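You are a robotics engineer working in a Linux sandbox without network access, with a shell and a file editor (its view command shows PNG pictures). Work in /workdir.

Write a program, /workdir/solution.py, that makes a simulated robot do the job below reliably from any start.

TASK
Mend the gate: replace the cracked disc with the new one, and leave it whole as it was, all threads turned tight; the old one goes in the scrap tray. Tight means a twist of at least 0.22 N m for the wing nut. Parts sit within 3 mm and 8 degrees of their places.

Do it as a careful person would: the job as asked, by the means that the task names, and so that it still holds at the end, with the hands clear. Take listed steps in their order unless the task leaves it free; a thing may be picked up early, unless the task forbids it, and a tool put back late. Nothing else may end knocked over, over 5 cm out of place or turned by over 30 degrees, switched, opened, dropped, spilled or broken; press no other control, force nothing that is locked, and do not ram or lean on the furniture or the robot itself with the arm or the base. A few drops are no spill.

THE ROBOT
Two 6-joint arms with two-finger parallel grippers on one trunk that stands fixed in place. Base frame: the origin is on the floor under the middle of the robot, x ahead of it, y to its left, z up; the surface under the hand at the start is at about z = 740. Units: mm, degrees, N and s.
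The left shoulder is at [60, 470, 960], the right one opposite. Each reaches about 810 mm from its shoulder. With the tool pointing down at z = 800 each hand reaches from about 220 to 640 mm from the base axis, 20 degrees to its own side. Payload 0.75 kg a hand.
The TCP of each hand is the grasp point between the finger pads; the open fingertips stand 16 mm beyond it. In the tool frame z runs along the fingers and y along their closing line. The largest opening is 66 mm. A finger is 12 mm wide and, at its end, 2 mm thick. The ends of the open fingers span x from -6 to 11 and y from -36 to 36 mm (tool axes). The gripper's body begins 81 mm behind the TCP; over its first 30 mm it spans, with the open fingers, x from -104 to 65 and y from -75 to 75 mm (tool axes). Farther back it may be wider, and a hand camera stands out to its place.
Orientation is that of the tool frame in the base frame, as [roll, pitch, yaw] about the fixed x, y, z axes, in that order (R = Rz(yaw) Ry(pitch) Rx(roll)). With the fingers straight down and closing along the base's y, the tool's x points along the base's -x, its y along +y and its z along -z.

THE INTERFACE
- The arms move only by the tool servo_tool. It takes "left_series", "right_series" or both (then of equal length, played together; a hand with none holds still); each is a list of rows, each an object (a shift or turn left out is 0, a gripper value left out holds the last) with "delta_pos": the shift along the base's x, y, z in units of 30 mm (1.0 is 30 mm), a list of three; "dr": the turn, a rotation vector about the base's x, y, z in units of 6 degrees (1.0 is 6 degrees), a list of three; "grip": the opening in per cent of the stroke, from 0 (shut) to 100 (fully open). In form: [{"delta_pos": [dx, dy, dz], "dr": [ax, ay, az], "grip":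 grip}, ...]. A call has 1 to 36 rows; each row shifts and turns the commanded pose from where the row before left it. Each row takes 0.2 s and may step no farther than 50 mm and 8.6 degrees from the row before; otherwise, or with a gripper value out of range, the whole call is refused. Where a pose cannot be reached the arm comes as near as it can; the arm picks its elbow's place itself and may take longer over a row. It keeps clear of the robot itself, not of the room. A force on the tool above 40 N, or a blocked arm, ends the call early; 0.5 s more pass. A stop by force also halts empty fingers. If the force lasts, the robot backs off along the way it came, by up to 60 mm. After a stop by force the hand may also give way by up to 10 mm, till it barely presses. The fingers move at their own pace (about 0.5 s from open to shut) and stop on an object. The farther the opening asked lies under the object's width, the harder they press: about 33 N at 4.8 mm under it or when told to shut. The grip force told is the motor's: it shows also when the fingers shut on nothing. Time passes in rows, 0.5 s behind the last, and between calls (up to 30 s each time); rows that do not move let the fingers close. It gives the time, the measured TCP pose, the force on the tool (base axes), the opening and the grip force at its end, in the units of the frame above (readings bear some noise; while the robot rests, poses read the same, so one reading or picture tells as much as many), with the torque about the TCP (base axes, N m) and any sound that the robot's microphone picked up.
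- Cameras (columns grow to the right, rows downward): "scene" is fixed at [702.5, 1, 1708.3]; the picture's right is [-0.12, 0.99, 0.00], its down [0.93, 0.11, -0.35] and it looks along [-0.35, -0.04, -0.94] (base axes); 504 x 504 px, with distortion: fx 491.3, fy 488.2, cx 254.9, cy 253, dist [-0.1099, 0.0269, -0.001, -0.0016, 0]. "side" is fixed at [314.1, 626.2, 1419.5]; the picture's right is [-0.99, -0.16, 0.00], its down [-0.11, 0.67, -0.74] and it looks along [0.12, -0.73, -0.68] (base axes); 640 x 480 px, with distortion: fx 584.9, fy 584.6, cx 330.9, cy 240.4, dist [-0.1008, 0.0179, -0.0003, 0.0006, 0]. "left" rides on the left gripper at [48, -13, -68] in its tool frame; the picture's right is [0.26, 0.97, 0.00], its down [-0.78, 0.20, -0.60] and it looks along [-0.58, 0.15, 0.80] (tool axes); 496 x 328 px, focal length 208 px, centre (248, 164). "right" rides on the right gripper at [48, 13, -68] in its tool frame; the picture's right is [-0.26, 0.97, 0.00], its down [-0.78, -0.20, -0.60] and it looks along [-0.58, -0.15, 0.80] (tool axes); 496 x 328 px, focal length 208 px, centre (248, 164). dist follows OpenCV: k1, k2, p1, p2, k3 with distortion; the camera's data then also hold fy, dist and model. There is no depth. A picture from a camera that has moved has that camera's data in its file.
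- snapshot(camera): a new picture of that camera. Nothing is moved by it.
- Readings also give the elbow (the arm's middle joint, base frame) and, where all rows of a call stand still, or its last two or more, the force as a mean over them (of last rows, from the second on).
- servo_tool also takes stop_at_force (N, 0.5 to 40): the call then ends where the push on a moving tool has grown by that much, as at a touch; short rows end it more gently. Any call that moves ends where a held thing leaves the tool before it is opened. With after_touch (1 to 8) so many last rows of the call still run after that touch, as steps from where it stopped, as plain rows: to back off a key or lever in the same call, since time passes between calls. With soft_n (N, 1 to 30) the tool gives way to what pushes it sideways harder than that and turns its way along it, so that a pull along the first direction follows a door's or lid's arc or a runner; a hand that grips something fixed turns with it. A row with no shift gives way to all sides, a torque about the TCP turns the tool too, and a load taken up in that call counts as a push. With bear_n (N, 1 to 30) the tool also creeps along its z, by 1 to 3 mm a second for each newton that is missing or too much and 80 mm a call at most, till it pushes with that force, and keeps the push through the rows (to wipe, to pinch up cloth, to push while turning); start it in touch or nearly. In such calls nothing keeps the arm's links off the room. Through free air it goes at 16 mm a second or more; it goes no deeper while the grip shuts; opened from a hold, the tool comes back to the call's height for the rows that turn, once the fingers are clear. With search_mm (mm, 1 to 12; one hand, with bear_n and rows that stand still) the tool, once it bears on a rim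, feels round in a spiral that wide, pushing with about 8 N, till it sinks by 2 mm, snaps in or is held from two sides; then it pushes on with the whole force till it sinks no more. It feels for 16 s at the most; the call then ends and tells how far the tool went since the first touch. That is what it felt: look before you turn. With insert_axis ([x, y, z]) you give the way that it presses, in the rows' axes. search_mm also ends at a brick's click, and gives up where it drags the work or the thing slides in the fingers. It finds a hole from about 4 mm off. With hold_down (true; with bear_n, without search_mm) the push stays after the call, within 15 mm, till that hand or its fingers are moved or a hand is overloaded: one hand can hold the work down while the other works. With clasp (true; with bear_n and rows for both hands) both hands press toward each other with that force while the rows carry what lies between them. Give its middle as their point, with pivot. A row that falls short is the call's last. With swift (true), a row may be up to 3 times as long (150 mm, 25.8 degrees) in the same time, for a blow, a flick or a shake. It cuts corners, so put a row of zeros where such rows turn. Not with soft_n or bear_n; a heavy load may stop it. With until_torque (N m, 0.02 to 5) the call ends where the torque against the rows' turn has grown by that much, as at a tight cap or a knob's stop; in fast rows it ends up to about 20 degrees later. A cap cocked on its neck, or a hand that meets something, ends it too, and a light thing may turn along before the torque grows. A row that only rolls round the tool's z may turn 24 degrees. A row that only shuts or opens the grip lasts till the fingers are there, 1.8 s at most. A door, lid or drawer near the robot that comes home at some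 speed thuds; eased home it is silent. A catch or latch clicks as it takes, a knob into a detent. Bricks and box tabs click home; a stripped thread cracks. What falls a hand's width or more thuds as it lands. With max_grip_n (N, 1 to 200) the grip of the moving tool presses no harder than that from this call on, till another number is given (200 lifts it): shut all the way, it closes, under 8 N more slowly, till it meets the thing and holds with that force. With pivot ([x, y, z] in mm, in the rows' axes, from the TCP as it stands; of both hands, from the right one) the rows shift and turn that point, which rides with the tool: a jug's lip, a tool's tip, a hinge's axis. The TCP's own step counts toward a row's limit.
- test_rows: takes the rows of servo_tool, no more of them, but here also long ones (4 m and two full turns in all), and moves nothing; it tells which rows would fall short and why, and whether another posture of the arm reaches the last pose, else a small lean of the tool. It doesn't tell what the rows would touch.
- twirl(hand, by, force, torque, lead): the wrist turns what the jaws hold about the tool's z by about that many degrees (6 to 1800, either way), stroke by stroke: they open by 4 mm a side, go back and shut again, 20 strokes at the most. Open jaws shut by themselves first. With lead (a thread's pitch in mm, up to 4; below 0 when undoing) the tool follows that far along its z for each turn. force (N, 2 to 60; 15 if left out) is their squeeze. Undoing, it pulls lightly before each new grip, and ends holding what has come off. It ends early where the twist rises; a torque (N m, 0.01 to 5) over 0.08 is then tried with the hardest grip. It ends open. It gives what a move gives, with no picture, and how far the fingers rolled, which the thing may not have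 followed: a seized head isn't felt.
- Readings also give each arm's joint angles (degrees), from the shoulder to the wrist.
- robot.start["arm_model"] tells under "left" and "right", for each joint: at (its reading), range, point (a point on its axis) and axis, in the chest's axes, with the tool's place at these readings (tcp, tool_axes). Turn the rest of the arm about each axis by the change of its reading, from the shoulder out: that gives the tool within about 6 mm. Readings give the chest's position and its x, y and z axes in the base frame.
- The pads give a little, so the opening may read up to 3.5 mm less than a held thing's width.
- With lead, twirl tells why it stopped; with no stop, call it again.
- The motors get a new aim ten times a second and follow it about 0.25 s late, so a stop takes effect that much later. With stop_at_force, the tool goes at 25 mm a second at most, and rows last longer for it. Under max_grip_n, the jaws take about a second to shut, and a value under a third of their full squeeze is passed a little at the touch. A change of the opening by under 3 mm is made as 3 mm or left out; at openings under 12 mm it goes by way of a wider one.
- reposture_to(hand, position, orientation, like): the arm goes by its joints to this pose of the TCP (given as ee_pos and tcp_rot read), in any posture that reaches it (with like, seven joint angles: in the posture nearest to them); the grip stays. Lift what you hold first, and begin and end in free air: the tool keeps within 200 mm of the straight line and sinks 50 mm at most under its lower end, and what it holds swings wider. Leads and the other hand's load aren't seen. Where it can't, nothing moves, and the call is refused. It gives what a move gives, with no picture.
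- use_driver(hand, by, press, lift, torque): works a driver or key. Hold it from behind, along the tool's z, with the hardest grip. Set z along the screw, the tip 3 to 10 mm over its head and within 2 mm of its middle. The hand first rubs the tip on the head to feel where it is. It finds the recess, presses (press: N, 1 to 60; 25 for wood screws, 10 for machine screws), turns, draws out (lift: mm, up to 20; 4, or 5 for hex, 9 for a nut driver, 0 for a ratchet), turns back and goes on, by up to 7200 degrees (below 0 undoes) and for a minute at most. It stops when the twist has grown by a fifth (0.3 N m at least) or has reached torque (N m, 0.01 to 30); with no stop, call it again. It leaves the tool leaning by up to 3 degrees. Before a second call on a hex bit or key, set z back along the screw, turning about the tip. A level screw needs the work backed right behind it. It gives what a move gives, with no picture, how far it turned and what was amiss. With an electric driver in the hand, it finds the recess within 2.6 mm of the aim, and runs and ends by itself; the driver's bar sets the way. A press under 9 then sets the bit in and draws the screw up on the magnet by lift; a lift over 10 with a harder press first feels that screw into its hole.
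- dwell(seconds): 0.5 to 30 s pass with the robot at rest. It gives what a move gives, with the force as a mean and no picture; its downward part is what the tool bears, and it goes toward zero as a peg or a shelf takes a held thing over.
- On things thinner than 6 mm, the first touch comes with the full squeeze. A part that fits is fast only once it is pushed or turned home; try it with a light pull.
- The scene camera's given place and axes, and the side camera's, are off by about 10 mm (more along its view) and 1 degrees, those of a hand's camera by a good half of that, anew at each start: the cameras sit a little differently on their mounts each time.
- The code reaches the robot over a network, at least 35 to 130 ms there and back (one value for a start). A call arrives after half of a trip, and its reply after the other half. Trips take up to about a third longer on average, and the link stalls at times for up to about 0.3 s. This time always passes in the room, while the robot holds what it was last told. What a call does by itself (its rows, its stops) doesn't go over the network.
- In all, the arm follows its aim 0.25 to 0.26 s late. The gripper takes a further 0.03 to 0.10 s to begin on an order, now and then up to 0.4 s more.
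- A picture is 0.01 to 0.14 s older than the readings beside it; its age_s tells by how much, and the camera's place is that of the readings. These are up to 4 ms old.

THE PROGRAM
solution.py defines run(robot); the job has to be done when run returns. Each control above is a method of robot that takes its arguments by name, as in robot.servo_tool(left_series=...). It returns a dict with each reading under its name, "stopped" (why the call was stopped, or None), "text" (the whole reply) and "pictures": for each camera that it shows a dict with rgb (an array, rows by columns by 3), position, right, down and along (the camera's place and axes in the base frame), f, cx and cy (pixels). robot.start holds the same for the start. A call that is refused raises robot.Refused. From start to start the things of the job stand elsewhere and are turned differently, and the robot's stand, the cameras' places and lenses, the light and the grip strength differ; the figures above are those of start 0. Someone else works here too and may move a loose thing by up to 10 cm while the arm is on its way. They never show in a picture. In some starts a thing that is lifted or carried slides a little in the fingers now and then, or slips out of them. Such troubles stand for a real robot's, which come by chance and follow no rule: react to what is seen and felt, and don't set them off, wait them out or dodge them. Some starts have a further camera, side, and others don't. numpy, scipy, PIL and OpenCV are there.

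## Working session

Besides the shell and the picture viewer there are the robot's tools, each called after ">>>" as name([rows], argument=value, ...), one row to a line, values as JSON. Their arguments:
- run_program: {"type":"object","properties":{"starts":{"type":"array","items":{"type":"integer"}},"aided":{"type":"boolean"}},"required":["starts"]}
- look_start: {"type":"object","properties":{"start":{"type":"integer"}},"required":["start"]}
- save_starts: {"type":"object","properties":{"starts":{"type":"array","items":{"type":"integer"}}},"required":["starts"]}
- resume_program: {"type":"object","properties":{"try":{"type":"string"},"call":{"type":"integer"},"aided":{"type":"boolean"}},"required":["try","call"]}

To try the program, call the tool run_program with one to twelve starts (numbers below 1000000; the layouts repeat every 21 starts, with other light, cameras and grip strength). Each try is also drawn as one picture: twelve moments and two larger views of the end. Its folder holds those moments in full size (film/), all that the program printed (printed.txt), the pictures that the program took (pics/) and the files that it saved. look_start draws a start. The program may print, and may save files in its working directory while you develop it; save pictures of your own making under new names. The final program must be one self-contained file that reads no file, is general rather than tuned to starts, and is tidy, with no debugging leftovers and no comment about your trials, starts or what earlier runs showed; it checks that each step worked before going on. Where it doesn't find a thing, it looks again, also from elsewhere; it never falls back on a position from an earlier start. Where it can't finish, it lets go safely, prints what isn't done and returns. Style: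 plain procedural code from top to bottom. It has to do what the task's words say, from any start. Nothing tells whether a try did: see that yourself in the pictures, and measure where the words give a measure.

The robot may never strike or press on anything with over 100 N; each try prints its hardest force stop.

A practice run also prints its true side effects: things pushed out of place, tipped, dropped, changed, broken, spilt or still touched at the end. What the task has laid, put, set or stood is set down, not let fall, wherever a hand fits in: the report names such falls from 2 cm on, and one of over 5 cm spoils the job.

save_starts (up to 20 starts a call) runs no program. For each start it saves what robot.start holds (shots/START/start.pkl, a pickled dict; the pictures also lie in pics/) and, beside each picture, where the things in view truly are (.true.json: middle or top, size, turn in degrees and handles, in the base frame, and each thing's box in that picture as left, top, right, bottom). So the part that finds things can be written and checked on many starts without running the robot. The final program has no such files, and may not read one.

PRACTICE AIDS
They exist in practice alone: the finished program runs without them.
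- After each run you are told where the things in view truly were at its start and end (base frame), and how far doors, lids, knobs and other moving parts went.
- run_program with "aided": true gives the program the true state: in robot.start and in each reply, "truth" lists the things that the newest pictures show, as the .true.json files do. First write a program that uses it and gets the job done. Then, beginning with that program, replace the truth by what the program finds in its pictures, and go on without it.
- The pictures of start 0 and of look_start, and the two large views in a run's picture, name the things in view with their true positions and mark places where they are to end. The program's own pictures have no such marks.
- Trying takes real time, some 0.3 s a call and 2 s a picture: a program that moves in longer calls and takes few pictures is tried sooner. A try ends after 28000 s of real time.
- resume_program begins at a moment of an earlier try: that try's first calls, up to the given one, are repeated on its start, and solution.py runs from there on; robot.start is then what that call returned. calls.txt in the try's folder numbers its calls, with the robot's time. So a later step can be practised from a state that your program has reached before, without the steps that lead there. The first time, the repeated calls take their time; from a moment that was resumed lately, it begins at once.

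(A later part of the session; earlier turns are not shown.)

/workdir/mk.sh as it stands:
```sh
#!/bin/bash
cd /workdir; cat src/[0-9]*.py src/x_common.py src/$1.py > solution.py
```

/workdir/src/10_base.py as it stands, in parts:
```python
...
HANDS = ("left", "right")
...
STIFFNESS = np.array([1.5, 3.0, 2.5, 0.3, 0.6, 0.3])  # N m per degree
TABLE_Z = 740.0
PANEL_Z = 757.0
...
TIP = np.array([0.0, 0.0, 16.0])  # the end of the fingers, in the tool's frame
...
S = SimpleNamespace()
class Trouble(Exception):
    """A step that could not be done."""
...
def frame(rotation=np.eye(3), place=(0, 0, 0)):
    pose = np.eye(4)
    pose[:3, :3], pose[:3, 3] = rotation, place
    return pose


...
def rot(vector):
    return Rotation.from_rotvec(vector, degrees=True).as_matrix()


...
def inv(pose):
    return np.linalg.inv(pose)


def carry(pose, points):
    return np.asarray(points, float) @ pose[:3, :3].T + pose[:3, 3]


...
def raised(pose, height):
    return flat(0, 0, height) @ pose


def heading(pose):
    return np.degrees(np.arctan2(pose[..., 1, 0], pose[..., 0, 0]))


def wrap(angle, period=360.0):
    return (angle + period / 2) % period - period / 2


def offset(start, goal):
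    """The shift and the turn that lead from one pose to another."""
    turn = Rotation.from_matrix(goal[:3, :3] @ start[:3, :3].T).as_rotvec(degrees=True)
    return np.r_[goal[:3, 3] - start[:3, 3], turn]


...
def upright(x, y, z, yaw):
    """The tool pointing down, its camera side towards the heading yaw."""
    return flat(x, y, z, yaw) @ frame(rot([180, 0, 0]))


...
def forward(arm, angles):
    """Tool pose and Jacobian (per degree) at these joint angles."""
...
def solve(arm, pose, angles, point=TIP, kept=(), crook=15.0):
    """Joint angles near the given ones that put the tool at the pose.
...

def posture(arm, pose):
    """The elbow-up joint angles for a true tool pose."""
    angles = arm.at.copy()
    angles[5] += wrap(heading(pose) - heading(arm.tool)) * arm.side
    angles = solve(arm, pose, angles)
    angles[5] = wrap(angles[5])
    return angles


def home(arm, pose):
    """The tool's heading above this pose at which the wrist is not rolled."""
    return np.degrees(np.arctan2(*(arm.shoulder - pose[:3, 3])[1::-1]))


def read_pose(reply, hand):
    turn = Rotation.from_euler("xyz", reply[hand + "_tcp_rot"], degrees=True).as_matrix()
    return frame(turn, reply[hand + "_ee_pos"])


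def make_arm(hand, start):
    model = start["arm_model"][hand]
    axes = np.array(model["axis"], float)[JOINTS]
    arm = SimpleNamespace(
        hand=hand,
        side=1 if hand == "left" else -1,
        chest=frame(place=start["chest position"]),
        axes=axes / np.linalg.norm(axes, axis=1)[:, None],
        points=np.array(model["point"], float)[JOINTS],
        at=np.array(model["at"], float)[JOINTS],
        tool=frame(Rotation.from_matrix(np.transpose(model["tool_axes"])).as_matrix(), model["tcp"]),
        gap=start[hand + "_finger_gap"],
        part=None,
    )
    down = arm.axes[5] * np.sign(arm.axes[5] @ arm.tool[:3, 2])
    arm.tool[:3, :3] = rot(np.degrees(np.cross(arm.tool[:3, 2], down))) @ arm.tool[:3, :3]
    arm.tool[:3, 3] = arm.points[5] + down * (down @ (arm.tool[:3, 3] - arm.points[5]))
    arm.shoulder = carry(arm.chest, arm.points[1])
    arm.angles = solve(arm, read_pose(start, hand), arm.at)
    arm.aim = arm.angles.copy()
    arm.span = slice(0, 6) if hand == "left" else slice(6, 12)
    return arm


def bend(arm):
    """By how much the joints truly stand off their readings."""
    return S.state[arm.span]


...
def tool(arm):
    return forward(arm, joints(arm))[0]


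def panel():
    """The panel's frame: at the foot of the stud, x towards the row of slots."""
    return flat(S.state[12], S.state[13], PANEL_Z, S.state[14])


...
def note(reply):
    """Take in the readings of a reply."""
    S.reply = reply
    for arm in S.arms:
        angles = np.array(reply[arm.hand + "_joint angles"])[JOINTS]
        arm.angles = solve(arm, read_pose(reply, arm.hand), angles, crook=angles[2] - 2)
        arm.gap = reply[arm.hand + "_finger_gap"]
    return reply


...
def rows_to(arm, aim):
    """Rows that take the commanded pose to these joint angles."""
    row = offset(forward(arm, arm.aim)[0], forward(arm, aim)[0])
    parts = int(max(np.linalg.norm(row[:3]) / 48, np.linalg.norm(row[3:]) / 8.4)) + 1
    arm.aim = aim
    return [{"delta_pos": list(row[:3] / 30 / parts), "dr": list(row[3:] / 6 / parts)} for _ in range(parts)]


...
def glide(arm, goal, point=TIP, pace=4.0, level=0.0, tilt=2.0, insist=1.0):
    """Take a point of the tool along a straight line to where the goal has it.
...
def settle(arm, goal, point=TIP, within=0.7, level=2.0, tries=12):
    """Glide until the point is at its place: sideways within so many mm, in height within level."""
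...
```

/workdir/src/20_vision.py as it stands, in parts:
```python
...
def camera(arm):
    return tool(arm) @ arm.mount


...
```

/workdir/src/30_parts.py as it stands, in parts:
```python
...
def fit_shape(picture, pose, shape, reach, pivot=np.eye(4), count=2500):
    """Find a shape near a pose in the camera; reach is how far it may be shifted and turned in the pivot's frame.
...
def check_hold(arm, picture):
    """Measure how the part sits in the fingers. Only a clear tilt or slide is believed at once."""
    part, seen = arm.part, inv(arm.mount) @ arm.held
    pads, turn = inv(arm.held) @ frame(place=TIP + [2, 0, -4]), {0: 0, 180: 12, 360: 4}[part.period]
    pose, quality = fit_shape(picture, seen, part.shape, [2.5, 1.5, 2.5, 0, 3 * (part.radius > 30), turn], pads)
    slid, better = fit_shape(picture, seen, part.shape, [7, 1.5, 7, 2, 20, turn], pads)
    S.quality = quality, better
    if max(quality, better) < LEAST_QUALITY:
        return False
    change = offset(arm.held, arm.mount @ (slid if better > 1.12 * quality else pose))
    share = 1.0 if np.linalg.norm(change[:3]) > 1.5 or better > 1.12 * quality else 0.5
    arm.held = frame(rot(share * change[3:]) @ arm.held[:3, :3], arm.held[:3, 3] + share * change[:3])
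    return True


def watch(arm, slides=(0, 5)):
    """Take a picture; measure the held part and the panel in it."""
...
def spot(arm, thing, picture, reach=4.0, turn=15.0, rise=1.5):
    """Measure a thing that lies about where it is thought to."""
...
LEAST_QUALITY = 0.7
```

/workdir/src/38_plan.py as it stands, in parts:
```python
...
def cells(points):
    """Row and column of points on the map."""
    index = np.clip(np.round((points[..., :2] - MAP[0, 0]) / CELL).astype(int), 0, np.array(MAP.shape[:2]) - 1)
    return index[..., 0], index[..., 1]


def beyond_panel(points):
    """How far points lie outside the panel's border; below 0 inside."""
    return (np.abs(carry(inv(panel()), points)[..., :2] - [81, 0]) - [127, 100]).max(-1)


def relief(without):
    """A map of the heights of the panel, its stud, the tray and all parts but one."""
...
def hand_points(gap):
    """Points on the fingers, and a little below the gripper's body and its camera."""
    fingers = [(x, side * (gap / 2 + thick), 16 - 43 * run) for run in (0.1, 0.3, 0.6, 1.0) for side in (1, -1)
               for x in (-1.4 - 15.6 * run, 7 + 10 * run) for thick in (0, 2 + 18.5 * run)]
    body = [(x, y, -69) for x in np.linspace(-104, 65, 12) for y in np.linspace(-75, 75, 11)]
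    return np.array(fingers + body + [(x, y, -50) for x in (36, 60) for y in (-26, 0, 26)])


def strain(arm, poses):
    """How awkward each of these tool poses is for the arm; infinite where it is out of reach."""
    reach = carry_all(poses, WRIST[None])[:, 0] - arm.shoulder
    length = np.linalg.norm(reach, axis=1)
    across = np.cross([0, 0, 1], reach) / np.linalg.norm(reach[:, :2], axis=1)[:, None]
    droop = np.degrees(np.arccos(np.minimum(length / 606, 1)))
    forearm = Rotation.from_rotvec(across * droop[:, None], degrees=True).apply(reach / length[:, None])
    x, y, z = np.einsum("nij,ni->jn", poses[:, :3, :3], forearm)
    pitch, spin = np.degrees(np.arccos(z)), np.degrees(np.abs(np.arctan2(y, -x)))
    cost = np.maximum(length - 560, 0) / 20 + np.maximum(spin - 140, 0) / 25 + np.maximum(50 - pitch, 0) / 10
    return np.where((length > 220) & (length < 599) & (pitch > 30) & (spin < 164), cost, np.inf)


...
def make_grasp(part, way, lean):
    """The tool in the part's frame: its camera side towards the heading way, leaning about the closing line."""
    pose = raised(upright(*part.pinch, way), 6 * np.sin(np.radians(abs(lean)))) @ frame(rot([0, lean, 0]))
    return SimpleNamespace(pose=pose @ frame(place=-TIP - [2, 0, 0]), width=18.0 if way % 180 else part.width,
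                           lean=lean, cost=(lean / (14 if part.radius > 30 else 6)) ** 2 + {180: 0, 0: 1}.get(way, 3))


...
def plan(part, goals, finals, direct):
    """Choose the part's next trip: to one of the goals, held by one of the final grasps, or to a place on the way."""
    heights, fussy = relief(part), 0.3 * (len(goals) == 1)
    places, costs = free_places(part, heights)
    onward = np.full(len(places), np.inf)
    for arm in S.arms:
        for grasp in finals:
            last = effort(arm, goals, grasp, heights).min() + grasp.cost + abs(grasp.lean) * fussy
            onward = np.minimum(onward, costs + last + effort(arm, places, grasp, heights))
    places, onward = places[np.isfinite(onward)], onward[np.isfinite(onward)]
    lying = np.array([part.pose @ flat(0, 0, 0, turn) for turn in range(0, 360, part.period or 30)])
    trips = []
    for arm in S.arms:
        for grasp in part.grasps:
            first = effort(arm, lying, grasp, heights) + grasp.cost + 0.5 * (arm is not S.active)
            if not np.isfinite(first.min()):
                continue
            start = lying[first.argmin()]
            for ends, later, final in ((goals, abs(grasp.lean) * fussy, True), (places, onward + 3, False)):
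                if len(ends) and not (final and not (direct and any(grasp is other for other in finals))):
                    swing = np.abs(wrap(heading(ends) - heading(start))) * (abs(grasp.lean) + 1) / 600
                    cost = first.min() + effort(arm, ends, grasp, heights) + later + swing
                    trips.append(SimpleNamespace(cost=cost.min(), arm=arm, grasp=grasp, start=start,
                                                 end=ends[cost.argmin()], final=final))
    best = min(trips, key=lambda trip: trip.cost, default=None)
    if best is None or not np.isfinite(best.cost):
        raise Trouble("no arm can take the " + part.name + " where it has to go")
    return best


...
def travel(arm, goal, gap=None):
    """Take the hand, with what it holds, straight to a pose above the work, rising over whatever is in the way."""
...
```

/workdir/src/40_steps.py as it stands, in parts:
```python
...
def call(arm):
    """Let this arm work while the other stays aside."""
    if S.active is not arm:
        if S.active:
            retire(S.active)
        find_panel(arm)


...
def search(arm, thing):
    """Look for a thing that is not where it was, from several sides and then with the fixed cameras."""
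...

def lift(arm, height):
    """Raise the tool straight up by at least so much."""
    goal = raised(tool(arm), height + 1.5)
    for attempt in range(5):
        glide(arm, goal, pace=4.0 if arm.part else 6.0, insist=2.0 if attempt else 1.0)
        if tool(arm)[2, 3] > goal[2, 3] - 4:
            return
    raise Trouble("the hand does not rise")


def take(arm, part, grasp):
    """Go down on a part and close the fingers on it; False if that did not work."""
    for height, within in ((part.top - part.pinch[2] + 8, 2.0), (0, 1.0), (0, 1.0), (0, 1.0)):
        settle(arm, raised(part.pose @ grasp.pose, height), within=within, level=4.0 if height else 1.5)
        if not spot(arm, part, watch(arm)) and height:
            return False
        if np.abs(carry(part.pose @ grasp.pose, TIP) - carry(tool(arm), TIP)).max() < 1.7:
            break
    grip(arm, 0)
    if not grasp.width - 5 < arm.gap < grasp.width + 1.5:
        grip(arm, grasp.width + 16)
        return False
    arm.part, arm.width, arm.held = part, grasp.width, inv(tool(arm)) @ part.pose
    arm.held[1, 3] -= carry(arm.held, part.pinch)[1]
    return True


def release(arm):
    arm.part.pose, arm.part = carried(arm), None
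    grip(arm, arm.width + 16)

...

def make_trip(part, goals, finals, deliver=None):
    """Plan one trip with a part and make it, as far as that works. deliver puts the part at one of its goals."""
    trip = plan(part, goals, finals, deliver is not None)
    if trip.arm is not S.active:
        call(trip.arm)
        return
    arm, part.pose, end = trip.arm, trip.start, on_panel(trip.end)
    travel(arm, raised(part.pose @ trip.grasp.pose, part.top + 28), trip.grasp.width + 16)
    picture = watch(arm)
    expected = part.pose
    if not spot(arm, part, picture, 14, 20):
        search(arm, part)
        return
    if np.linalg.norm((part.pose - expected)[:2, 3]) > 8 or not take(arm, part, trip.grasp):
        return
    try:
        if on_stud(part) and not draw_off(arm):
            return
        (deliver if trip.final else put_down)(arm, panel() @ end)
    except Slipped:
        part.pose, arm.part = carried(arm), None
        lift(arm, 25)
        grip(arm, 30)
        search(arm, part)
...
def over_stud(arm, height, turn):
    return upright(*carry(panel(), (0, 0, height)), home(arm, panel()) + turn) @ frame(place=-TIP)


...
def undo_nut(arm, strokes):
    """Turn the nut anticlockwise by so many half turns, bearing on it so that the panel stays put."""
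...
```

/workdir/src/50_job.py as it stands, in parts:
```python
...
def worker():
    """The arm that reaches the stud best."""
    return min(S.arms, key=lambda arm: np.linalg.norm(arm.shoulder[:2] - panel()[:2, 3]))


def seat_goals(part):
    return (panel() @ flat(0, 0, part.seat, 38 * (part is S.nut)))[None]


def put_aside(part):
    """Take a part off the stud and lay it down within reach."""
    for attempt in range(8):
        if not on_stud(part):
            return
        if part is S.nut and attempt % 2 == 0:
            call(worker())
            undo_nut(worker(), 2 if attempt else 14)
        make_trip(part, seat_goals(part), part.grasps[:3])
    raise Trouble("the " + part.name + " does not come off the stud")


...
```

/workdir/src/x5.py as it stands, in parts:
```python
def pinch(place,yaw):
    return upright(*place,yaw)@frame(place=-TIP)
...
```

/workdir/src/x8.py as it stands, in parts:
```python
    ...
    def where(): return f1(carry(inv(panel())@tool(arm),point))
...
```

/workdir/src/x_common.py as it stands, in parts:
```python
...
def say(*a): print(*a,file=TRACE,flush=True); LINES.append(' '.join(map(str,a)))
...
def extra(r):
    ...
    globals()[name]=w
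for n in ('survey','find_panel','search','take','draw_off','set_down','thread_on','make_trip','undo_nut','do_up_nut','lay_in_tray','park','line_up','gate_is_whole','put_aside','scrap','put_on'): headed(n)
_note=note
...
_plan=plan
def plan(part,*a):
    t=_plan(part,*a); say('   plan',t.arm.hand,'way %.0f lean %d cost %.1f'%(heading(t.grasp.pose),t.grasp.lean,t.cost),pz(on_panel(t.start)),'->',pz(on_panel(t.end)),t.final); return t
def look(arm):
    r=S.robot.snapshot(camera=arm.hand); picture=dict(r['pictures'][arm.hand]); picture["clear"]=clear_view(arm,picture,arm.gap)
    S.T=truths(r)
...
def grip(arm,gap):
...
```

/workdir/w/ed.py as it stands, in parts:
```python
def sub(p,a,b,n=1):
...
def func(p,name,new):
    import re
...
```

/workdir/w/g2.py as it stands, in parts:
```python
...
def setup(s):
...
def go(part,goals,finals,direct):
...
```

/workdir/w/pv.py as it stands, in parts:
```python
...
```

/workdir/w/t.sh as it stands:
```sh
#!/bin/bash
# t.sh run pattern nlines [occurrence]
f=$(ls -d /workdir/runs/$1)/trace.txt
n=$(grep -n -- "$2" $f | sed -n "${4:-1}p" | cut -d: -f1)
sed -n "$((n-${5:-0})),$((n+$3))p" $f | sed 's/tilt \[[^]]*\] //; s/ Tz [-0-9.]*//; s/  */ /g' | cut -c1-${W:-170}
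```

```bash
cd /workdir/w; python - <<'E'
from ed import *
sub(B,'''TABLE_Z = 740.0''','''RANGE = np.array([[-170, -100, 15, -170, -100, -168], [170, 66, 175, 170, 120, 168]])  # that each joint is kept in
TABLE_Z = 740.0''')
func(B,'solve','''def solve(arm, pose, angles, point=TIP, kept=(), bounds=RANGE):
    """Joint angles near the given ones that put the tool at the pose.

    The kept joints stay still and all within bounds; where that hinders, the tool leans about the point."""
    weights = np.array([1, 1, 0.02 if 2 in kept else 1, 0.15, 0.15, 0.15, 1, 1, 0.1, 1, 1, 1])
    for _ in range(60):
        here, jacobian = forward(arm, angles)
        jacobian[:3] += np.cross(np.radians(jacobian[3:].T), here[:3, :3] @ point).T
        excess = np.clip(angles, *bounds) - angles
        jacobian = np.vstack([jacobian, np.diag(excess != 0)]) * weights[:, None]
        jacobian[:, kept] = 0
        miss = np.r_[offset(here @ frame(place=point), pose @ frame(place=point)), excess]
        step = np.linalg.solve(jacobian.T @ jacobian + 1e-4 * np.eye(6), jacobian.T @ (miss * weights))
        angles = angles + step / max(1, np.abs(step).max() / 8)
        if np.abs(step).max() < 0.002:
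            break
    return angles
''')
func(B,'posture','''def posture(arm, pose):
    """The elbow-up joint angles for a true tool pose."""
    facing = home(arm, pose)
    swivel, spin = wrap(np.array([180 - facing, heading(pose) - facing])) * arm.side
    return solve(arm, pose, np.array([swivel, 40, 70, 0, 70, spin]))
''')
sub(B,"angles, crook=angles[2] - 2)","angles, bounds=(angles - 2, angles + 2))")
sub(L,'''    cost = np.maximum(length - 560, 0) / 20 + np.maximum(spin - 140, 0) / 25 + np.maximum(50 - pitch, 0) / 10
    return np.where((length > 220) & (length < 599) & (pitch > 30) & (spin < 164), cost, np.inf)
''','''    slope = droop + np.degrees(np.arcsin(reach[:, 2] / length))
    cost = np.maximum([(length - 560) / 20, (spin - 140) / 25, (50 - pitch) / 10, (17 - slope) / 2], 0).sum(0)
    return np.where((length > 220) & (length < 599) & (pitch > 30) & (spin < 162) & (slope > 12.5), cost, np.inf)
''')
sub(P,'''    S.quality = quality
    if quality < LEAST_QUALITY:
        return False
    thing.pose = camera(arm) @ pose
''','''    if thing.period == 360 and LEAST_QUALITY < quality < 1.2:
        turned, better = fit_shape(picture, pose, thing.shape, [1.5, 1.5, 0, 0, 0, 180])
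        pose = turned if better > 1.1 * quality else pose
    S.quality = quality
    if quality < LEAST_QUALITY:
        return False
    thing.pose = camera(arm) @ pose
''')
func(T,'take','''def take(arm, part, grasp):
    """Go down on a part, looking at it on the way, and close the fingers on it; False if that did not work."""
    for height, within in ((part.top - part.pinch[2] + 8, 2.0), (0, 1.0), (0, 1.0), (0, 1.0)):
        expected = part.pose
        settle(arm, raised(part.pose @ grasp.pose, height), within=within, level=4.0 if height else 1.5)
        if not spot(arm, part, watch(arm)) and height or is_elsewhere(part, expected):
            return False
        miss = np.abs(carry(part.pose @ grasp.pose, TIP) - carry(tool(arm), TIP)).max()
        if miss < 1.7:
            break
    if miss > 4:
        return False
    grip(arm, 0)
    if not grasp.width - 5 < arm.gap < grasp.width + 1.5:
        grip(arm, grasp.width + 16)
        return False
    arm.part, arm.width, arm.held = part, grasp.width, inv(tool(arm)) @ part.pose
    arm.held[1, 3] -= carry(arm.held, part.pinch)[1]
    return True
''')
sub(T,'''def lift(arm, height):''','''def is_elsewhere(part, expected):
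    shift, turn = np.split(offset(expected, part.pose), 2)
    return np.linalg.norm(shift[:2]) > 8 or abs(turn[2]) > 22


def lift(arm, height):''')
sub(T,'''    if np.linalg.norm((part.pose - expected)[:2, 3]) > 8 or not take(arm, part, trip.grasp):
        return
''','''    if is_elsewhere(part, expected):
        return
    if not take(arm, part, trip.grasp):
        trip.grasp.cost += 1.5
        return
''')
E
cat g2.py
```

```text
from pv import *
from vis import start,truth
def setup(s):
    d=start(s); T=truth(s); c=T['cracked disc']
    S.active=None; S.arms=[make_arm(h,d) for h in HANDS]; S.state=np.r_[np.zeros(12),c['centre'][:2],c['yaw']]
    S.nut = make_thing("wing nut", nut_shape(), 180, (0, 0, 2), 14, 25)
    S.spacer = make_thing("spacer", spacer_shape(), 0, (0, 0, 5), 18, 3)
    S.old_disc, S.new_disc = (make_thing(name, disc_shape(), 360, (28, 0, 6), 11) for name in ("cracked disc", "new disc"))
    S.tray = make_thing("scrap tray", tray_shape(), 90)
    S.old_disc.pose, S.spacer.pose, S.nut.pose = (raised(panel(), height) for height in (0, 3, 25))
    for t in (S.new_disc,S.tray): t.pose=flat(*T[t.name]['centre'][:2],740,T[t.name]['yaw'])
    S.parts = [S.nut, S.spacer, S.old_disc, S.new_disc]
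    for part in S.parts:
        part.grasps = [make_grasp(part, way, lean) for way in ((180, 0, 90, 270) if part.period == 360 else (180,)) for lean in (0, 12, -12, 24, -24, 34, -34, 43, -43)]
    S.skew=np.eye(4); S.bare=np.where((MAP[...,0]>380)&(MAP[...,0]<580)&(np.abs(MAP[...,1])<250),100,0)
def go(part,goals,finals,direct):
    out=''
    for k in range(3):
        try: t=plan(part,goals(),finals,direct)
        except Trouble as e: return out+' TROUBLE'
        S.active=t.arm
        ang=[posture(t.arm,p@t.grasp.pose) for p in (t.start,t.end)]
        out+=' %s w%.0f l%d c%.1f r%.0f>%.0f'%(t.arm.hand[0],heading(t.grasp.pose)%360,t.grasp.lean,t.cost,ang[0][5],ang[1][5])
        part.pose=t.end
        if t.final: break
        out+='@%d,%d,%d'%tuple(on_panel(t.end)[:3,3])
        if not direct: break
    return out
if __name__=='__main__':
  for s in range(21):
    setup(s); t0=time.time(); S.active=worker(); o=[]
    for p in (S.nut,S.spacer): o.append(go(p,lambda:seat_goals(p),p.grasps[:3],False))
    p=S.old_disc; o.append(go(p,lambda:np.array([flat(*S.tray.pose[:2, 3], TABLE_Z + 4, yaw) for yaw in range(0, 360, 15)]),[g for g in p.grasps if abs(g.lean)<30],True))
    for p in (S.new_disc,S.spacer,S.nut): o.append(go(p,lambda:seat_goals(p),p.grasps[:3],True))
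    print(s,' |'.join(o),'%.1fs'%(time.time()-t0))
```

```bash
cd /workdir/w; cat > i7.py <<'E'
from g2 import *
for s in range(40):
    setup(s); t0=time.time(); S.active=worker(); o=[]; d0=S.new_disc.pose.copy()
    for p in (S.nut,S.spacer): o.append(go(p,lambda:seat_goals(p),p.grasps[:3],False))
    p=S.old_disc; o.append(go(p,tray_goals,[g for g in p.grasps if abs(g.lean)<30],True))
    for p in (S.new_disc,S.spacer,S.nut): o.append(go(p,lambda:seat_goals(p),p.grasps[:3],True))
    w=worker(); a=posture(w,over_stud(w,22,0))
    print(s,'sh %.0f'%a[1],'D%.0f'%np.linalg.norm(d0[:2,3]-[60,470]),'T%.0f'%np.linalg.norm(S.tray.pose[:2,3]-[60,-470]),' |'.join(x for x in o if 'l0' not in x or 'l-' in x or 'TROU' in x))
E
python i7.py
```

```text
0 sh 54 D544 T405  r w180 l12 c3.3 r142>64
1 sh 45 D609 T405  l w180 l-24 c9.7 r23>50@93,-4,0 r w180 l0 c1.8 r75>147
2 sh 46 D553 T339  l w180 l-12 c8.0 r44>67@-13,-64,0 r w180 l0 c1.8 r63>154
3 sh 53 D525 T405  r w180 l12 c3.1 r124>64
4 sh 50 D624 T472  r w180 l24 c4.4 r132>69 | l w90 l-12 c12.2 r32>59@72,-5,0 l w180 l0 c2.5 r140>-43
5 sh 47 D385 T405  l w180 l-12 c5.1 r-37>-26@64,-53,0 r w180 l0 c1.3 r132>81
6 sh 52 D483 T405  l w180 l-12 c6.4 r-70>-21@134,-66,0 r w180 l0 c1.5 r127>96
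7 sh 63 D545 T433 
8 sh 51 D624 T324  l w180 l-24 c10.5 r48>81@53,-54,0 r w180 l0 c2.0 r64>157
9 sh 58 D599 T471  l w360 l-12 c10.6 r5>-9@-3,-60,0 r w180 l0 c1.9 r-66>129
10 sh 52 D489 T339 
11 sh 48 D648 T386  l w90 l-24 c13.0 r-16>27@91,-47,0 r w180 l0 c1.9 r8>147
12 sh 39 D495 T457 
13 sh 52 D489 T429  l w180 l-24 c9.1 r-60>-36@134,-64,0 r w180 l0 c1.1 r128>88
14 sh 40 D417 T339  r w180 l12 c3.9 r152>56
15 sh 54 D588 T405  r w180 l12 c2.1 r129>64
16 sh 63 D524 T422  l w360 l-12 c10.8 r-119>-3@1,-65,0 r w180 l0 c2.3 r-70>140
17 sh 51 D673 T405  r w180 l12 c2.2 r116>64 | TROUBLE
18 sh 50 D460 T429  r w180 l12 c3.1 r144>71
19 sh 42 D510 T457 
20 sh 44 D482 T324 
21 sh 54 D544 T405  r w180 l12 c3.3 r143>64
22 sh 45 D609 T405  l w180 l-24 c9.7 r23>50@93,-4,0 r w180 l0 c1.8 r75>147
23 sh 46 D553 T339  l w180 l-12 c8.0 r44>67@-13,-64,0 r w180 l0 c1.8 r63>154
24 sh 53 D525 T405  r w180 l12 c3.1 r124>64
25 sh 50 D624 T472  r w180 l24 c4.4 r132>69 | l w90 l-12 c12.2 r32>59@72,-5,0 l w180 l0 c2.5 r140>-43
26 sh 47 D385 T405  l w180 l-12 c5.1 r-37>-26@64,-53,0 r w180 l0 c1.3 r132>81
27 sh 52 D483 T405  l w180 l-12 c6.4 r-70>-21@134,-66,0 r w180 l0 c1.5 r127>96
28 sh 63 D545 T433 
29 sh 51 D624 T324  l w180 l-24 c10.5 r47>81@53,-54,0 r w180 l0 c2.0 r64>157
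30 sh 58 D599 T471  l w360 l-12 c10.6 r5>-9@-3,-60,0 r w180 l0 c1.9 r-66>129
31 sh 52 D489 T339 
32 sh 48 D648 T386  l w90 l-24 c13.0 r-16>27@91,-47,0 r w180 l0 c1.9 r8>147
33 sh 39 D495 T457 
34 sh 52 D489 T429  l w180 l-24 c9.1 r-60>-36@134,-64,0 r w180 l0 c1.1 r128>88
35 sh 40 D417 T339  r w180 l12 c3.9 r152>56
36 sh 54 D588 T405  r w180 l12 c2.1 r130>64
37 sh 63 D524 T422  l w360 l-12 c10.8 r-119>-3@1,-65,0 r w180 l0 c2.3 r-70>140
38 sh 51 D673 T405  r w180 l12 c2.2 r116>64 | TROUBLE
39 sh 50 D460 T429  r w180 l12 c3.1 r144>71
```

```bash
cd /workdir/w; cat > i8.py <<'E'
from g2 import *
setup(17); p=S.new_disc; arm=S.arms[0]; wide=RANGE+[[0,0,-10,0,0,0],[0,30,0,0,0,0]]
H=relief(p)
for way in (180,0,90,270):
  for lean in (-55,-50,-47,-43,-39,-34,-28,-24,24,34,43,50):
    g=make_grasp(p,way,lean); P=p.pose@g.pose
    a=solve(arm,P,posture(arm,P),bounds=wide); m=offset(forward(arm,a)[0],P)
    pts=carry(P,hand_points(g.width+16))
    if np.abs(m).max()<.5: print(way,lean,a,strain(arm,P[None]),'clear %.1f'%(pts[:,2]-H[cells(pts)]).min(), pts[:,2].min())
E
python i8.py
```

```text
180 -55 [ 16.31  65.97  54.33  70.98  35.98 -94.85] [3.51] clear 1.3 741.2601384961414
180 -50 [ 17.11  66.14  50.82  58.42  36.9  -82.46] [3.84] clear 8.6 748.5896711971247
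180 -47 [ 17.61  66.6   48.12  51.11  38.41 -75.21] [inf] clear 8.9 748.9325929482687
180 -43 [ 18.32  67.73  43.62  42.06  41.59 -66.21] [inf] clear 9.1 749.1448209169624
180 -39 [ 19.04  69.68  37.69  34.07  46.18 -58.2 ] [inf] clear 9.3 749.341727634265
180 -34 [ 19.98  74.4   25.95  25.52  54.81 -49.32] [inf] clear 9.6 749.5648615619867
0 34 [ 19.78  73.01  29.21  26.21  53.21 129.45] [inf] clear 10.1 750.1464221815963
0 43 [ 18.13  67.37  44.93  42.86  41.01 112.63] [inf] clear -0.0 739.9652286313795
0 50 [16.93 66.05 51.66 59.31 36.64 96.33] [3.74] clear -16.0 724.032502511458
```

```bash
cd /workdir; cat > src/x13.py <<'E'
def run(robot):
    S.robot, S.active, S.parts = robot, None, []
    S.arms = [make_arm(hand, robot.start) for hand in HANDS]; S.state=np.zeros(15)
    arm=S.arms[0]
    a=np.array([20,60,25,0,20,0.]); pose=forward(arm,a)[0]
    r=robot.reposture_to(hand='left',position=list(pose[:3,3]),orientation=list(Rotation.from_matrix(pose[:3,:3]).as_euler('xyz',degrees=True)),like=list(np.insert(a,2,0))); arm.aim=a
    for sh in (63,65,66,66.5,67,67.5,68,68.5,69):
        b=a.copy(); b[1]=sh
        r=robot.servo_tool(left_series=rows_to(arm,b)+[{}]*3); print(sh,r['left_joint angles'],r['left_ee_pos'],r['left_wrist_force'],extra(r)[:150])
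        if extra(r): break
E
./mk.sh x13
```

```text
(no output)
```

>>> run_program(starts=[17], aided=true)

```text
start 17: the program ran to its end; ended at 15 s after 10 calls; force stops 0; side effects: none; picture: runs/028_start17/film.png
truly, at the start (base frame, mm): nuc end panel middle [429.0, -39.0, 763.0], turned -70.0 degrees; new disc middle [671.0, 187.0, 749.0], turned -59.0 degrees; spacer middle [401.0, 37.0, 768.0], turned -70.0 degrees; wing nut middle [401.0, 37.0, 786.0], turned -70.0 degrees; cracked disc middle [401.0, 37.0, 766.0], turned -70.0 degrees; scrap top [425.0, -295.0, 744.0], turned -90.0 degrees; scrap tray middle [425.0, -295.0, 755.0], turned -90.0 degrees
truly, at the end (base frame, mm): nuc end panel middle [429.0, -39.0, 763.0], turned -70.0 degrees; new disc middle [671.0, 187.0, 749.0], turned -59.0 degrees; spacer middle [401.0, 37.0, 768.0], turned -70.0 degrees; wing nut middle [401.0, 37.0, 786.0], turned -70.0 degrees; cracked disc middle [401.0, 37.0, 766.0], turned -70.0 degrees; scrap top [425.0, -295.0, 744.0], turned -90.0 degrees; entrance gate leaflet middle [763.0, -164.0, 873.0], turned -105.0 degrees; scrap tray middle [425.0, -295.0, 755.0], turned -90.0 degrees
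63 [20.1, 63.5, 0.0, 25.8, -0.2, 20.0, 0.3] [795.7, 200.9, 978.2] [-4.1, 0.1, 1.4] 
65 [20.1, 65.7, 0.0, 25.3, -0.2, 20.4, 0.1] [796.3, 200.6, 951.0] [-5.5, 1.8, 1.2] 
66 [20.0, 67.3, 0.0, 24.3, 0.4, 20.7, -0.3] [796.6, 200.8, 936.4] [-18.1, 7.1, 1.1] 
66.5 [20.0, 67.8, 0.0, 25.4, 0.7, 19.9, -0.6] [795.7, 200.8, 923.3] [7.0, -3.2, 1.4] 
67 [20.0, 67.3, 0.0, 24.1, 1.1, 20.8, -1.0] [797.2, 200.7, 937.9] [-25.1, 8.1, 3.7] 
67.5 [20.0, 67.1, 0.0, 23.2, -0.4, 21.3, 0.3] [798.2, 202.1, 947.4] [-31.0, 11.5, 5.2] 
68 [20.0, 67.4, 0.0, 23.6, -0.5, 21.3, 0.4] [797.6, 202.1, 940.0] [-11.4, 5.3, 7.1] 
68.5 [20.0, 67.6, 0.0, 25.2, -0.7, 20.2, 0.6] [796.5, 202.7, 927.0] [-29.5, 11.6, 5.4] 
69 [20.0, 67.7, 0.0, 25.0, -0.9, 20.4, 0.7] [796.5, 202.8, 926.8] [-20.1, 8.8, 5.7]
```

```bash
cd /workdir/w; python - <<'E'
from ed import *
sub(B,'''def solve(arm, pose, angles, point=TIP, kept=(), bounds=RANGE):''','''def solve(arm, pose, angles, point=TIP, kept=(), bounded=True):''')
sub(B,'''    The kept joints stay still and all within bounds; where''','''    The kept joints stay still and all within their range; where''')
sub(B,'''        excess = np.clip(angles, *bounds) - angles
''','''        excess = (np.clip(angles, *(RANGE + bend(arm))) - angles) if bounded else np.zeros(6)
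''')
sub(B,"angles, bounds=(angles - 2, angles + 2))","angles, bounded=False)")
sub(B,"arm.angles = solve(arm, read_pose(start, hand), arm.at)","arm.angles = solve(arm, read_pose(start, hand), arm.at, bounded=False)")
sub(B,"[170, 66, 175, 170, 120, 168]","[170, 65.8, 175, 170, 120, 168]")
sub(L,"(slope > 12.5)","(slope > 13.5)")
sub(L,'''    best = min(trips, key=lambda trip: trip.cost, default=None)
    if best is None or not np.isfinite(best.cost):
        raise Trouble("no arm can take the " + part.name + " where it has to go")
    return best
''','''    return min((trip for trip in trips if np.isfinite(trip.cost)), key=lambda trip: trip.cost, default=None)
''')
sub(L,'''or to a place on the way."""''','''or to a place on the way.

    Gives None if no arm can do either."""''')
sub(T,'''def make_trip(''','''def draw_nearer(disc):
    """Slide a disc that lies too far off over the table, with the shut fingers on its face."""
    arm = nearest_arm(disc.pose)
    call(arm)
    for height in (45, 12):
        places = carry(disc.pose, rot(np.arange(70, 291, 20)[:, None] * [0, 0, 1]) @ [28, 0, 3])
        place = places[np.linalg.norm(places - arm.shoulder, axis=1).argmin()]
        pose = upright(*place, home(arm, disc.pose)) @ frame(rot([0, -35, 0])) @ frame(place=-TIP)
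        travel(arm, raised(pose, height + 10), 20)
        expected = disc.pose
        if not spot(arm, disc, watch(arm), 14, 20):
            search(arm, disc)
        if is_elsewhere(disc, expected):
            return
    pull = frame(place=rot([0, 0, home(arm, disc.pose)]) @ [55, 0, 0])
    grip(arm, 0)
    glide(arm, raised(pose, -4), pace=2.5)
    glide(arm, pull @ raised(pose, -6), pace=3.0)
    lift(arm, 30)
    grip(arm, 27)
    disc.pose = pull @ disc.pose


def make_trip(''')
sub(T,'''    if trip.arm is not S.active:
''','''    if trip is None and (part is not S.new_disc or beyond_panel(part.pose[:3, 3]) < 0):
        raise Trouble("no arm can take the " + part.name + " where it has to go")
    if trip is None:
        draw_nearer(part)
        return
    if trip.arm is not S.active:
''')
func(J,'worker','''''')
sub(J,'''            call(worker())
            undo_nut(worker(), 2 if attempt else 14)''','''            call(nearest_arm(panel()))
            undo_nut(S.active, 2 if attempt else 14)''')
sub(J,"call(worker())","call(nearest_arm(panel()))")
sub(L,'''def strain(''','''def nearest_arm(pose):
    return min(S.arms, key=lambda arm: np.linalg.norm((pose[:3, 3] - arm.shoulder)[:2]))


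def strain(''')
sub(X,"t=_plan(part,*a); say(","t=_plan(part,*a)\n    if t is None: say('   plan None'); return t\n    say(")
sub(X,"'scrap','put_on')","'scrap','put_on','draw_nearer')")
E
sed -i 's/S.active=worker()/S.active=nearest_arm(panel())/; s/w=worker()/w=nearest_arm(panel())/; s/try: t=plan(part,goals(),finals,direct)/t=plan(part,goals(),finals,direct)/; s/except Trouble as e: return out/if t is None: return out/' g2.py i7.py
cd ..; sed -n 1,12p src/50_job.py; ./mk.sh x12
```

```text
# ---------------------------------------------------------------- the job

def seat_goals(part):
    return (panel() @ flat(0, 0, part.seat, 38 * (part is S.nut)))[None]


def put_aside(part):
    """Take a part off the stud and lay it down within reach."""
    for attempt in range(8):
        if not on_stud(part):
```

>>> run_program(starts=[17,38,36], aided=true)

```text
start 17: the program ran to its end; ended at 792 s after 692 calls; force stops 0; side effects: none; picture: runs/029_start17/film.png
truly, at the start (base frame, mm): nuc end panel middle [429.0, -39.0, 763.0], turned -70.0 degrees; new disc middle [671.0, 187.0, 749.0], turned -59.0 degrees; spacer middle [401.0, 37.0, 768.0], turned -70.0 degrees; wing nut middle [401.0, 37.0, 786.0], turned -70.0 degrees; cracked disc middle [401.0, 37.0, 766.0], turned -70.0 degrees; scrap top [425.0, -295.0, 744.0], turned -90.0 degrees; scrap tray middle [425.0, -295.0, 755.0], turned -90.0 degrees
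truly, at the end (base frame, mm): nuc end panel middle [401.0, -2.0, 763.0], turned -72.0 degrees; new disc middle [376.0, 75.0, 766.0], turned -74.0 degrees; spacer middle [377.0, 75.0, 768.0], turned -91.0 degrees; wing nut middle [376.0, 75.0, 786.0], turned 113.0 degrees; cracked disc middle [424.0, -294.0, 753.0], turned -62.0 degrees; scrap top [425.0, -295.0, 744.0], turned -90.0 degrees; honey section middle [320.0, -665.0, 794.0], turned -88.0 degrees; honey section middle [408.0, -669.0, 794.0], turned -91.0 degrees; honey section middle [496.0, -665.0, 794.0], turned -89.0 degrees; scrap tray middle [425.0, -295.0, 755.0], turned -90.0 degrees; honey section middle [584.0, -669.0, 794.0], turned -92.0 degrees
The gate is mended.
make_trip=11 search=1 FAIL=1 survey=1 find_panel=3 line_up=3 [0.4 0.9 3.1 3.9 4.5]

start 38: the program ran to its end; ended at 916 s after 747 calls; force stops 0; side effects: none; picture: runs/029_start38/film.png
truly, at the start (base frame, mm): nuc end panel middle [429.0, -39.0, 763.0], turned -70.0 degrees; new disc middle [671.0, 187.0, 749.0], turned -59.0 degrees; spacer middle [401.0, 37.0, 768.0], turned -70.0 degrees; wing nut middle [401.0, 37.0, 786.0], turned -70.0 degrees; cracked disc middle [401.0, 37.0, 766.0], turned -70.0 degrees; scrap top [425.0, -295.0, 744.0], turned -90.0 degrees; scrap tray middle [425.0, -295.0, 755.0], turned -90.0 degrees
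truly, at the end (base frame, mm): nuc end panel middle [453.0, 0.0, 763.0], turned -94.0 degrees; new disc middle [459.0, 80.0, 766.0], turned -93.0 degrees; spacer middle [458.0, 81.0, 768.0], turned -88.0 degrees; wing nut middle [459.0, 81.0, 786.0], turned -84.0 degrees; cracked disc middle [426.0, -296.0, 753.0], turned -75.0 degrees; scrap top [425.0, -295.0, 744.0], turned -90.0 degrees; honey section middle [320.0, -665.0, 794.0], turned -88.0 degrees; honey section middle [408.0, -669.0, 794.0], turned -91.0 degrees; honey section middle [496.0, -665.0, 794.0], turned -89.0 degrees; scrap tray middle [425.0, -295.0, 755.0], turned -90.0 degrees; honey section middle [584.0, -669.0, 794.0], turned -92.0 degrees
The gate is mended.
make_trip=11 search=1 FAIL=1 survey=1 find_panel=3 draw_off False=1 line_up=3 [1.2 2.1 3.2 3.8 5.1]

start 36: the program ran to its end; ended at 737 s after 615 calls; force stops 0; side effects: none; picture: runs/029_start36/film.png
truly, at the start (base frame, mm): nuc end panel middle [421.0, -50.0, 763.0], turned -84.0 degrees; new disc middle [570.0, 177.0, 749.0], turned 108.0 degrees; spacer middle [412.0, 31.0, 768.0], turned -84.0 degrees; wing nut middle [412.0, 31.0, 786.0], turned -84.0 degrees; cracked disc middle [412.0, 31.0, 766.0], turned -84.0 degrees; scrap top [425.0, -295.0, 744.0], turned -90.0 degrees; scrap tray middle [425.0, -295.0, 755.0], turned -90.0 degrees
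truly, at the end (base frame, mm): nuc end panel middle [415.0, -43.0, 763.0], turned -83.0 degrees; new disc middle [405.0, 36.0, 766.0], turned -84.0 degrees; spacer middle [405.0, 36.0, 768.0], turned -87.0 degrees; wing nut middle [404.0, 37.0, 786.0], turned -75.0 degrees; cracked disc middle [424.0, -295.0, 753.0], turned -60.0 degrees; scrap top [425.0, -295.0, 744.0], turned -90.0 degrees; honey section middle [320.0, -665.0, 794.0], turned -88.0 degrees; honey section middle [408.0, -669.0, 794.0], turned -91.0 degrees; honey section middle [496.0, -665.0, 794.0], turned -89.0 degrees; scrap tray middle [425.0, -295.0, 755.0], turned -90.0 degrees; honey section middle [584.0, -669.0, 794.0], turned -92.0 degrees
The gate is mended.
make_trip=9 survey=1 find_panel=3 line_up=3 [0.3 1.8 2.8 3.6 4.1]
```

```bash
cd /workdir; python w/sum.py 029; cat w/h2.py | head -30; cd w; python h2.py 029; cd ..; W=170 w/t.sh 029_start17 "== draw_nearer" 32 1 2
```

```text
029_start17 creep max 46 end 46 yaw 2 tries [1, 1, 1] NO 20 disc:search@296
029_start36 creep max 11 end 9 yaw 2 tries [1, 1, 1] NO 12 
029_start38 creep max 46 end 46 yaw 24 tries [1, 1, 1] NO 20 nut:draw!@175 nut:settle!@201 nut:search@211
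import re,sys,glob,numpy as np
np.set_printoptions(precision=2,suppress=True,linewidth=200)
for r in sys.argv[1:]:
    L=open('/workdir/runs/%s/trace.txt'%r).read().split('\n'); out={}
    ev=[]
    for l in L:
        m=re.match(r'\s*\d+ #\d+ (\w+)!?\s+([lr]) \[(\S+) (\S+) (\S+)\].*gap (\S+) Fz (\S+)',l)
        if m: ev.append((m[1],np.array([float(m[k]) for k in (3,4,5)]),float(m[6]),m[2],float(m[7])))
        m=re.match(r'\s*watch \d+ \+ .*?\[(\S+) (\S+) (\S+)\] TW (\S+) (\S+) \S+ y(\S+)',l)
        if m: ev.append(('watch',np.array([float(m[k]) for k in (1,2,3)]),0,0))
    rows=[]
    for i,e in enumerate(ev):
        if e[0]=='press' and ev[i-1][0]=='grip':
            j=i
            while ev[j][0]!='grip': j+=1
            P=[x for x in ev[:i] if x[0]=='watch'][-1][1]; Q=[x for x in ev[j:] if x[0]=='watch']
            if not Q: continue
            Q=Q[0][1]; st=lambda P:P[:2]-81*np.array([np.cos(np.radians(P[2])),np.sin(np.radians(P[2]))])
            sh=np.array([60,470 if e[3]=='l' else -470]); u=st(P)-sh; R=np.linalg.norm(u); u/=R; a=np.radians(P[2]); M=np.array([u,[-u[1],u[0]]]); N=M@np.array([[np.cos(a),-np.sin(a)],[np.sin(a),np.cos(a)]])
            seq=[ev[i-2][1],ev[i-1][1],e[1],ev[j-1][1],ev[j][1]]
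            rows.append(np.r_[N@seq[0][:2],np.concatenate([np.r_[N@(b-a_)[:2],(b-a_)[2]] for a_,b in zip(seq,seq[1:])]),M@(st(Q)-st(P))])
    rows=np.array(rows); h=14
    for nm,x in (('undo',rows[:h]),('doup',rows[h:])):
        if len(x): m=x.mean(0); print(r,nm,'R%.0f'%R,'aim',m[:2],'grip',m[2:5],'press',m[5:8],'roll',m[8:11],'leave',m[11:14],'panel',m[14:],x[:,14:].std(0))
== make_trip new disc
 plan None
== draw_nearer new disc
 319 #266 travel r [337.8 -125.8 121.9] yaw -132 gap 26.9 Fz -0.1 
 320 #267 swing_to r [463.1 -255.9 225.9] yaw -112 gap 26.9 Fz 0.7 
== find_panel left
 322 #268 swing_to l [28.7 -11.7 149.9] yaw -166 gap 33.8 Fz -3.3 
 watch 50 + (20, 179, 183) [426.3 -28.0 -68.2] TW 427 -30 740 y-69 t0
 327 #271 travel l [38.0 7.3 79.2] yaw 125 gap 29.8 Fz -0.9 
 watch 51 + (0, 156, 160) [426.2 -27.8 -68.1] TW 427 -30 740 y-69 t0
 331 #274 travel l [-43.6 282.4 41.1] yaw -138 gap 19.7 Fz -1.2 
 watch 52 NO (5, 0, 0) [426.2 -27.8 -68.1] TW 427 -30 740 y-69 t0
 spot new disc q1.80 [-32.6 307.8 -15.7 10.2 0.4] T -34 306 -17 y10 t0
== make_trip new disc
 plan None
== draw_nearer new disc
 334 #277 travel l [-54.9 288.3 39.9] yaw -136 gap 19.7 Fz -0.6 
 watch 53 NO (5, 0, 0) [426.2 -27.8 -68.1] TW 427 -30 740 y-69 t0
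 spot new disc q1.79 [-32.7 307.8 -15.8 10.0 0.2] T -34 306 -17 y10 t0
 336 #280 travel l [-53.8 290.6 19.6] yaw -136 gap 19.7 Fz -0.5 
 watch 54 NO (5, 0, 0) [426.2 -27.8 -68.1] TW 427 -30 740 y-69 t0
 spot new disc q1.88 [-32.8 308.1 -15.9 10.2 0.1] T -34 306 -17 y10 t0
 338 #282 grip l [-52.2 289.9 20.9] yaw -136 gap 0.0 Fz 0.1 
 343 #284 glide l [-50.7 293.0 -7.4] yaw -136 gap 0.0 Fz 0.2 
 349 #286 glide l [-90.2 255.0 -10.5] yaw -137 gap 0.0 Fz -0.1 
 353 #289 lift l [-90.0 255.4 22.1] yaw -136 gap 0.0 Fz -1.2 
 354 #290 grip l [-91.2 257.4 22.3] yaw -136 gap 27.0 Fz -0.3 
== make_trip new disc
 plan left way 180 lean -24 cost 10.9 [-72.6 270.1 -15.9 10.2 0.1] -> [29.8 -63.7 0.0 10.2 0.0] False
 358 #292 travel l [-43.7 276.0 40.1] yaw -170 gap 27.0 Fz -1.6 
 watch 55 NO (5, 10, 21) [426.2 -27.8 -68.1] TW 427 -30 740 y-69 t0
 spot new disc q0.30 FAIL [-72.6 270.1 -15.9 10.2 0.1] T -27 254 -17 y3 t0
== search left new disc
 362 #295 travel l [-105.2 255.2 52.2] yaw 164 gap 27.0 Fz 1.3 
 watch 56 NO (45, 13, 82) [426.2 -27.8 -68.1] TW 427 -30 740 y-69 t0Traceback (most recent call last):
  File "/workdir/w/h2.py", line 4, in <module>
    L=open('/workdir/runs/%s/trace.txt'%r).read().split('\n'); out={}
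      ~~~~^^^^^^^^^^^^^^^^^^^^^^^^^^^^^^^^
FileNotFoundError: [Errno 2] No such file or directory: '/workdir/runs/029/trace.txt'
```

```bash
cd /workdir; W=190 w/t.sh 029_start38 "draw_off False" 12 1 26
```

```text
 197 #156 settle l [0.0 -0.5 26.6] yaw 96 gap 46.2 Fz 0.5 
 198 #157 grip l [0.0 -0.5 26.6] yaw 96 gap 12.6 Fz 0.9 
 200 #158 press l [0.1 -0.5 26.5] yaw 96 gap 12.6 Fz 13.1 
 202 #159 roll l [-1.4 1.1 25.7] yaw -73 gap 12.2 Fz 11.0 
 204 #161 grip l [-1.3 0.9 26.0] yaw -73 gap 46.2 Fz -1.7 
== make_trip wing nut
 plan left way 180 lean 0 cost 6.6 [0.0 0.0 24.8 86.7 0.0] -> [-17.3 71.1 0.0 26.7 0.0] False
 210 #165 travel l [1.8 2.8 79.0] yaw -93 gap 30.0 Fz -2.6 
 watch 17 + (0, 50, 53) [423.3 -34.5 -69.3] TW 427 -34 740 y-69 t0
 spot wing nut q0.97 [0.4 0.6 23.3 85.0 0.0] T 0 1 25 y-96 t0
== take left wing nut 
 213 #167 settle l [-0.5 2.0 50.3] yaw -95 gap 30.0 Fz -0.1 
 watch 18 + (0, 44, 47) [423.3 -34.4 -69.3] TW 427 -34 740 y-69 t0
 spot wing nut q0.96 [0.4 1.6 22.8 84.7 0.0] T 0 1 25 y-96 t0
 218 #171 settle l [0.1 3.1 24.2] yaw -95 gap 30.0 Fz -1.2 
 watch 19 NO (5, 39, 43) [423.3 -34.4 -69.3] TW 427 -34 740 y-69 t0
 spot wing nut q1.05 [0.6 0.7 24.8 85.5 0.0] T 0 1 25 y-96 t0
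 221 #175 settle l [1.3 3.2 27.5] yaw -94 gap 30.0 Fz -2.0 
 watch 20 NO (5, 40, 43) [423.3 -34.4 -69.3] TW 427 -34 740 y-69 t0
 spot wing nut q1.06 [0.5 0.9 24.0 85.0 0.0] T 0 1 25 y-96 t0
 223 #177 grip l [1.4 3.9 28.4] yaw -94 gap 12.8 Fz -0.1 
== draw_off left
 watch 21 NO (5, 28, 32) [423.3 -34.4 -69.3] TW 428 -35 740 y-69 t0 q0.99/0.98 at [1.1 1.0 23.7 83.5 0.0] T -1 1 25 y-99 t0
 224 #179 settle l [1.0 2.3 34.9] yaw -94 gap 12.8 Fz -2.2 part [0.6 -0.5 30.2 83.4 0.8]
 watch 22 NO (5, 29, 33) [423.3 -34.4 -69.3] TW 428 -35 740 y-69 t0 q0.74/0.93 at [0.1 3.8 25.0 83.4 6.5] T -2 -1 31 y-99 t1
 228 #182 grip l [1.3 3.7 27.1] yaw -94 gap 29.8 Fz 4.0 
==! draw_off False
== make_trip wing nut
 plan left way 180 lean 0 cost 6.6 [0.4 5.1 18.1 83.5 6.3] -> [-14.5 70.9 0.0 23.5 0.0] False
 232 #185 travel l [0.2 7.1 69.2] yaw -96 gap 29.8 Fz 0.1 
 watch 23 + (0, 50, 50) [423.5 -35.1 -69.2] TW 427 -34 740 y-69 t0
 spot wing nut q0.78 [-0.4 4.1 19.5 81.2 6.3] T 0 1 25 y-99 t0
== take left wing nut 
 236 #188 settle l [-0.7 5.3 46.2] yaw -99 gap 29.8 Fz -1.2 
 watch 24 + (0, 46, 47) [422.9 -34.8 -69.5] TW 427 -34 740 y-69 t0
 spot wing nut q1.05 [0.3 5.0 19.4 82.9 6.3] T 0 1 25 y-99 t0
 241 #193 settle l [0.8 6.7 21.4] yaw -97 gap 29.8 Fz -0.4 
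 watch 25 NO (5, 39, 42) [422.9 -34.8 -69.5] TW 427 -34 740 y-69 t0
 spot wing nut q0.99 [0.3 3.6 22.8 81.2 6.3] T 0 1 25 y-99 t0
```

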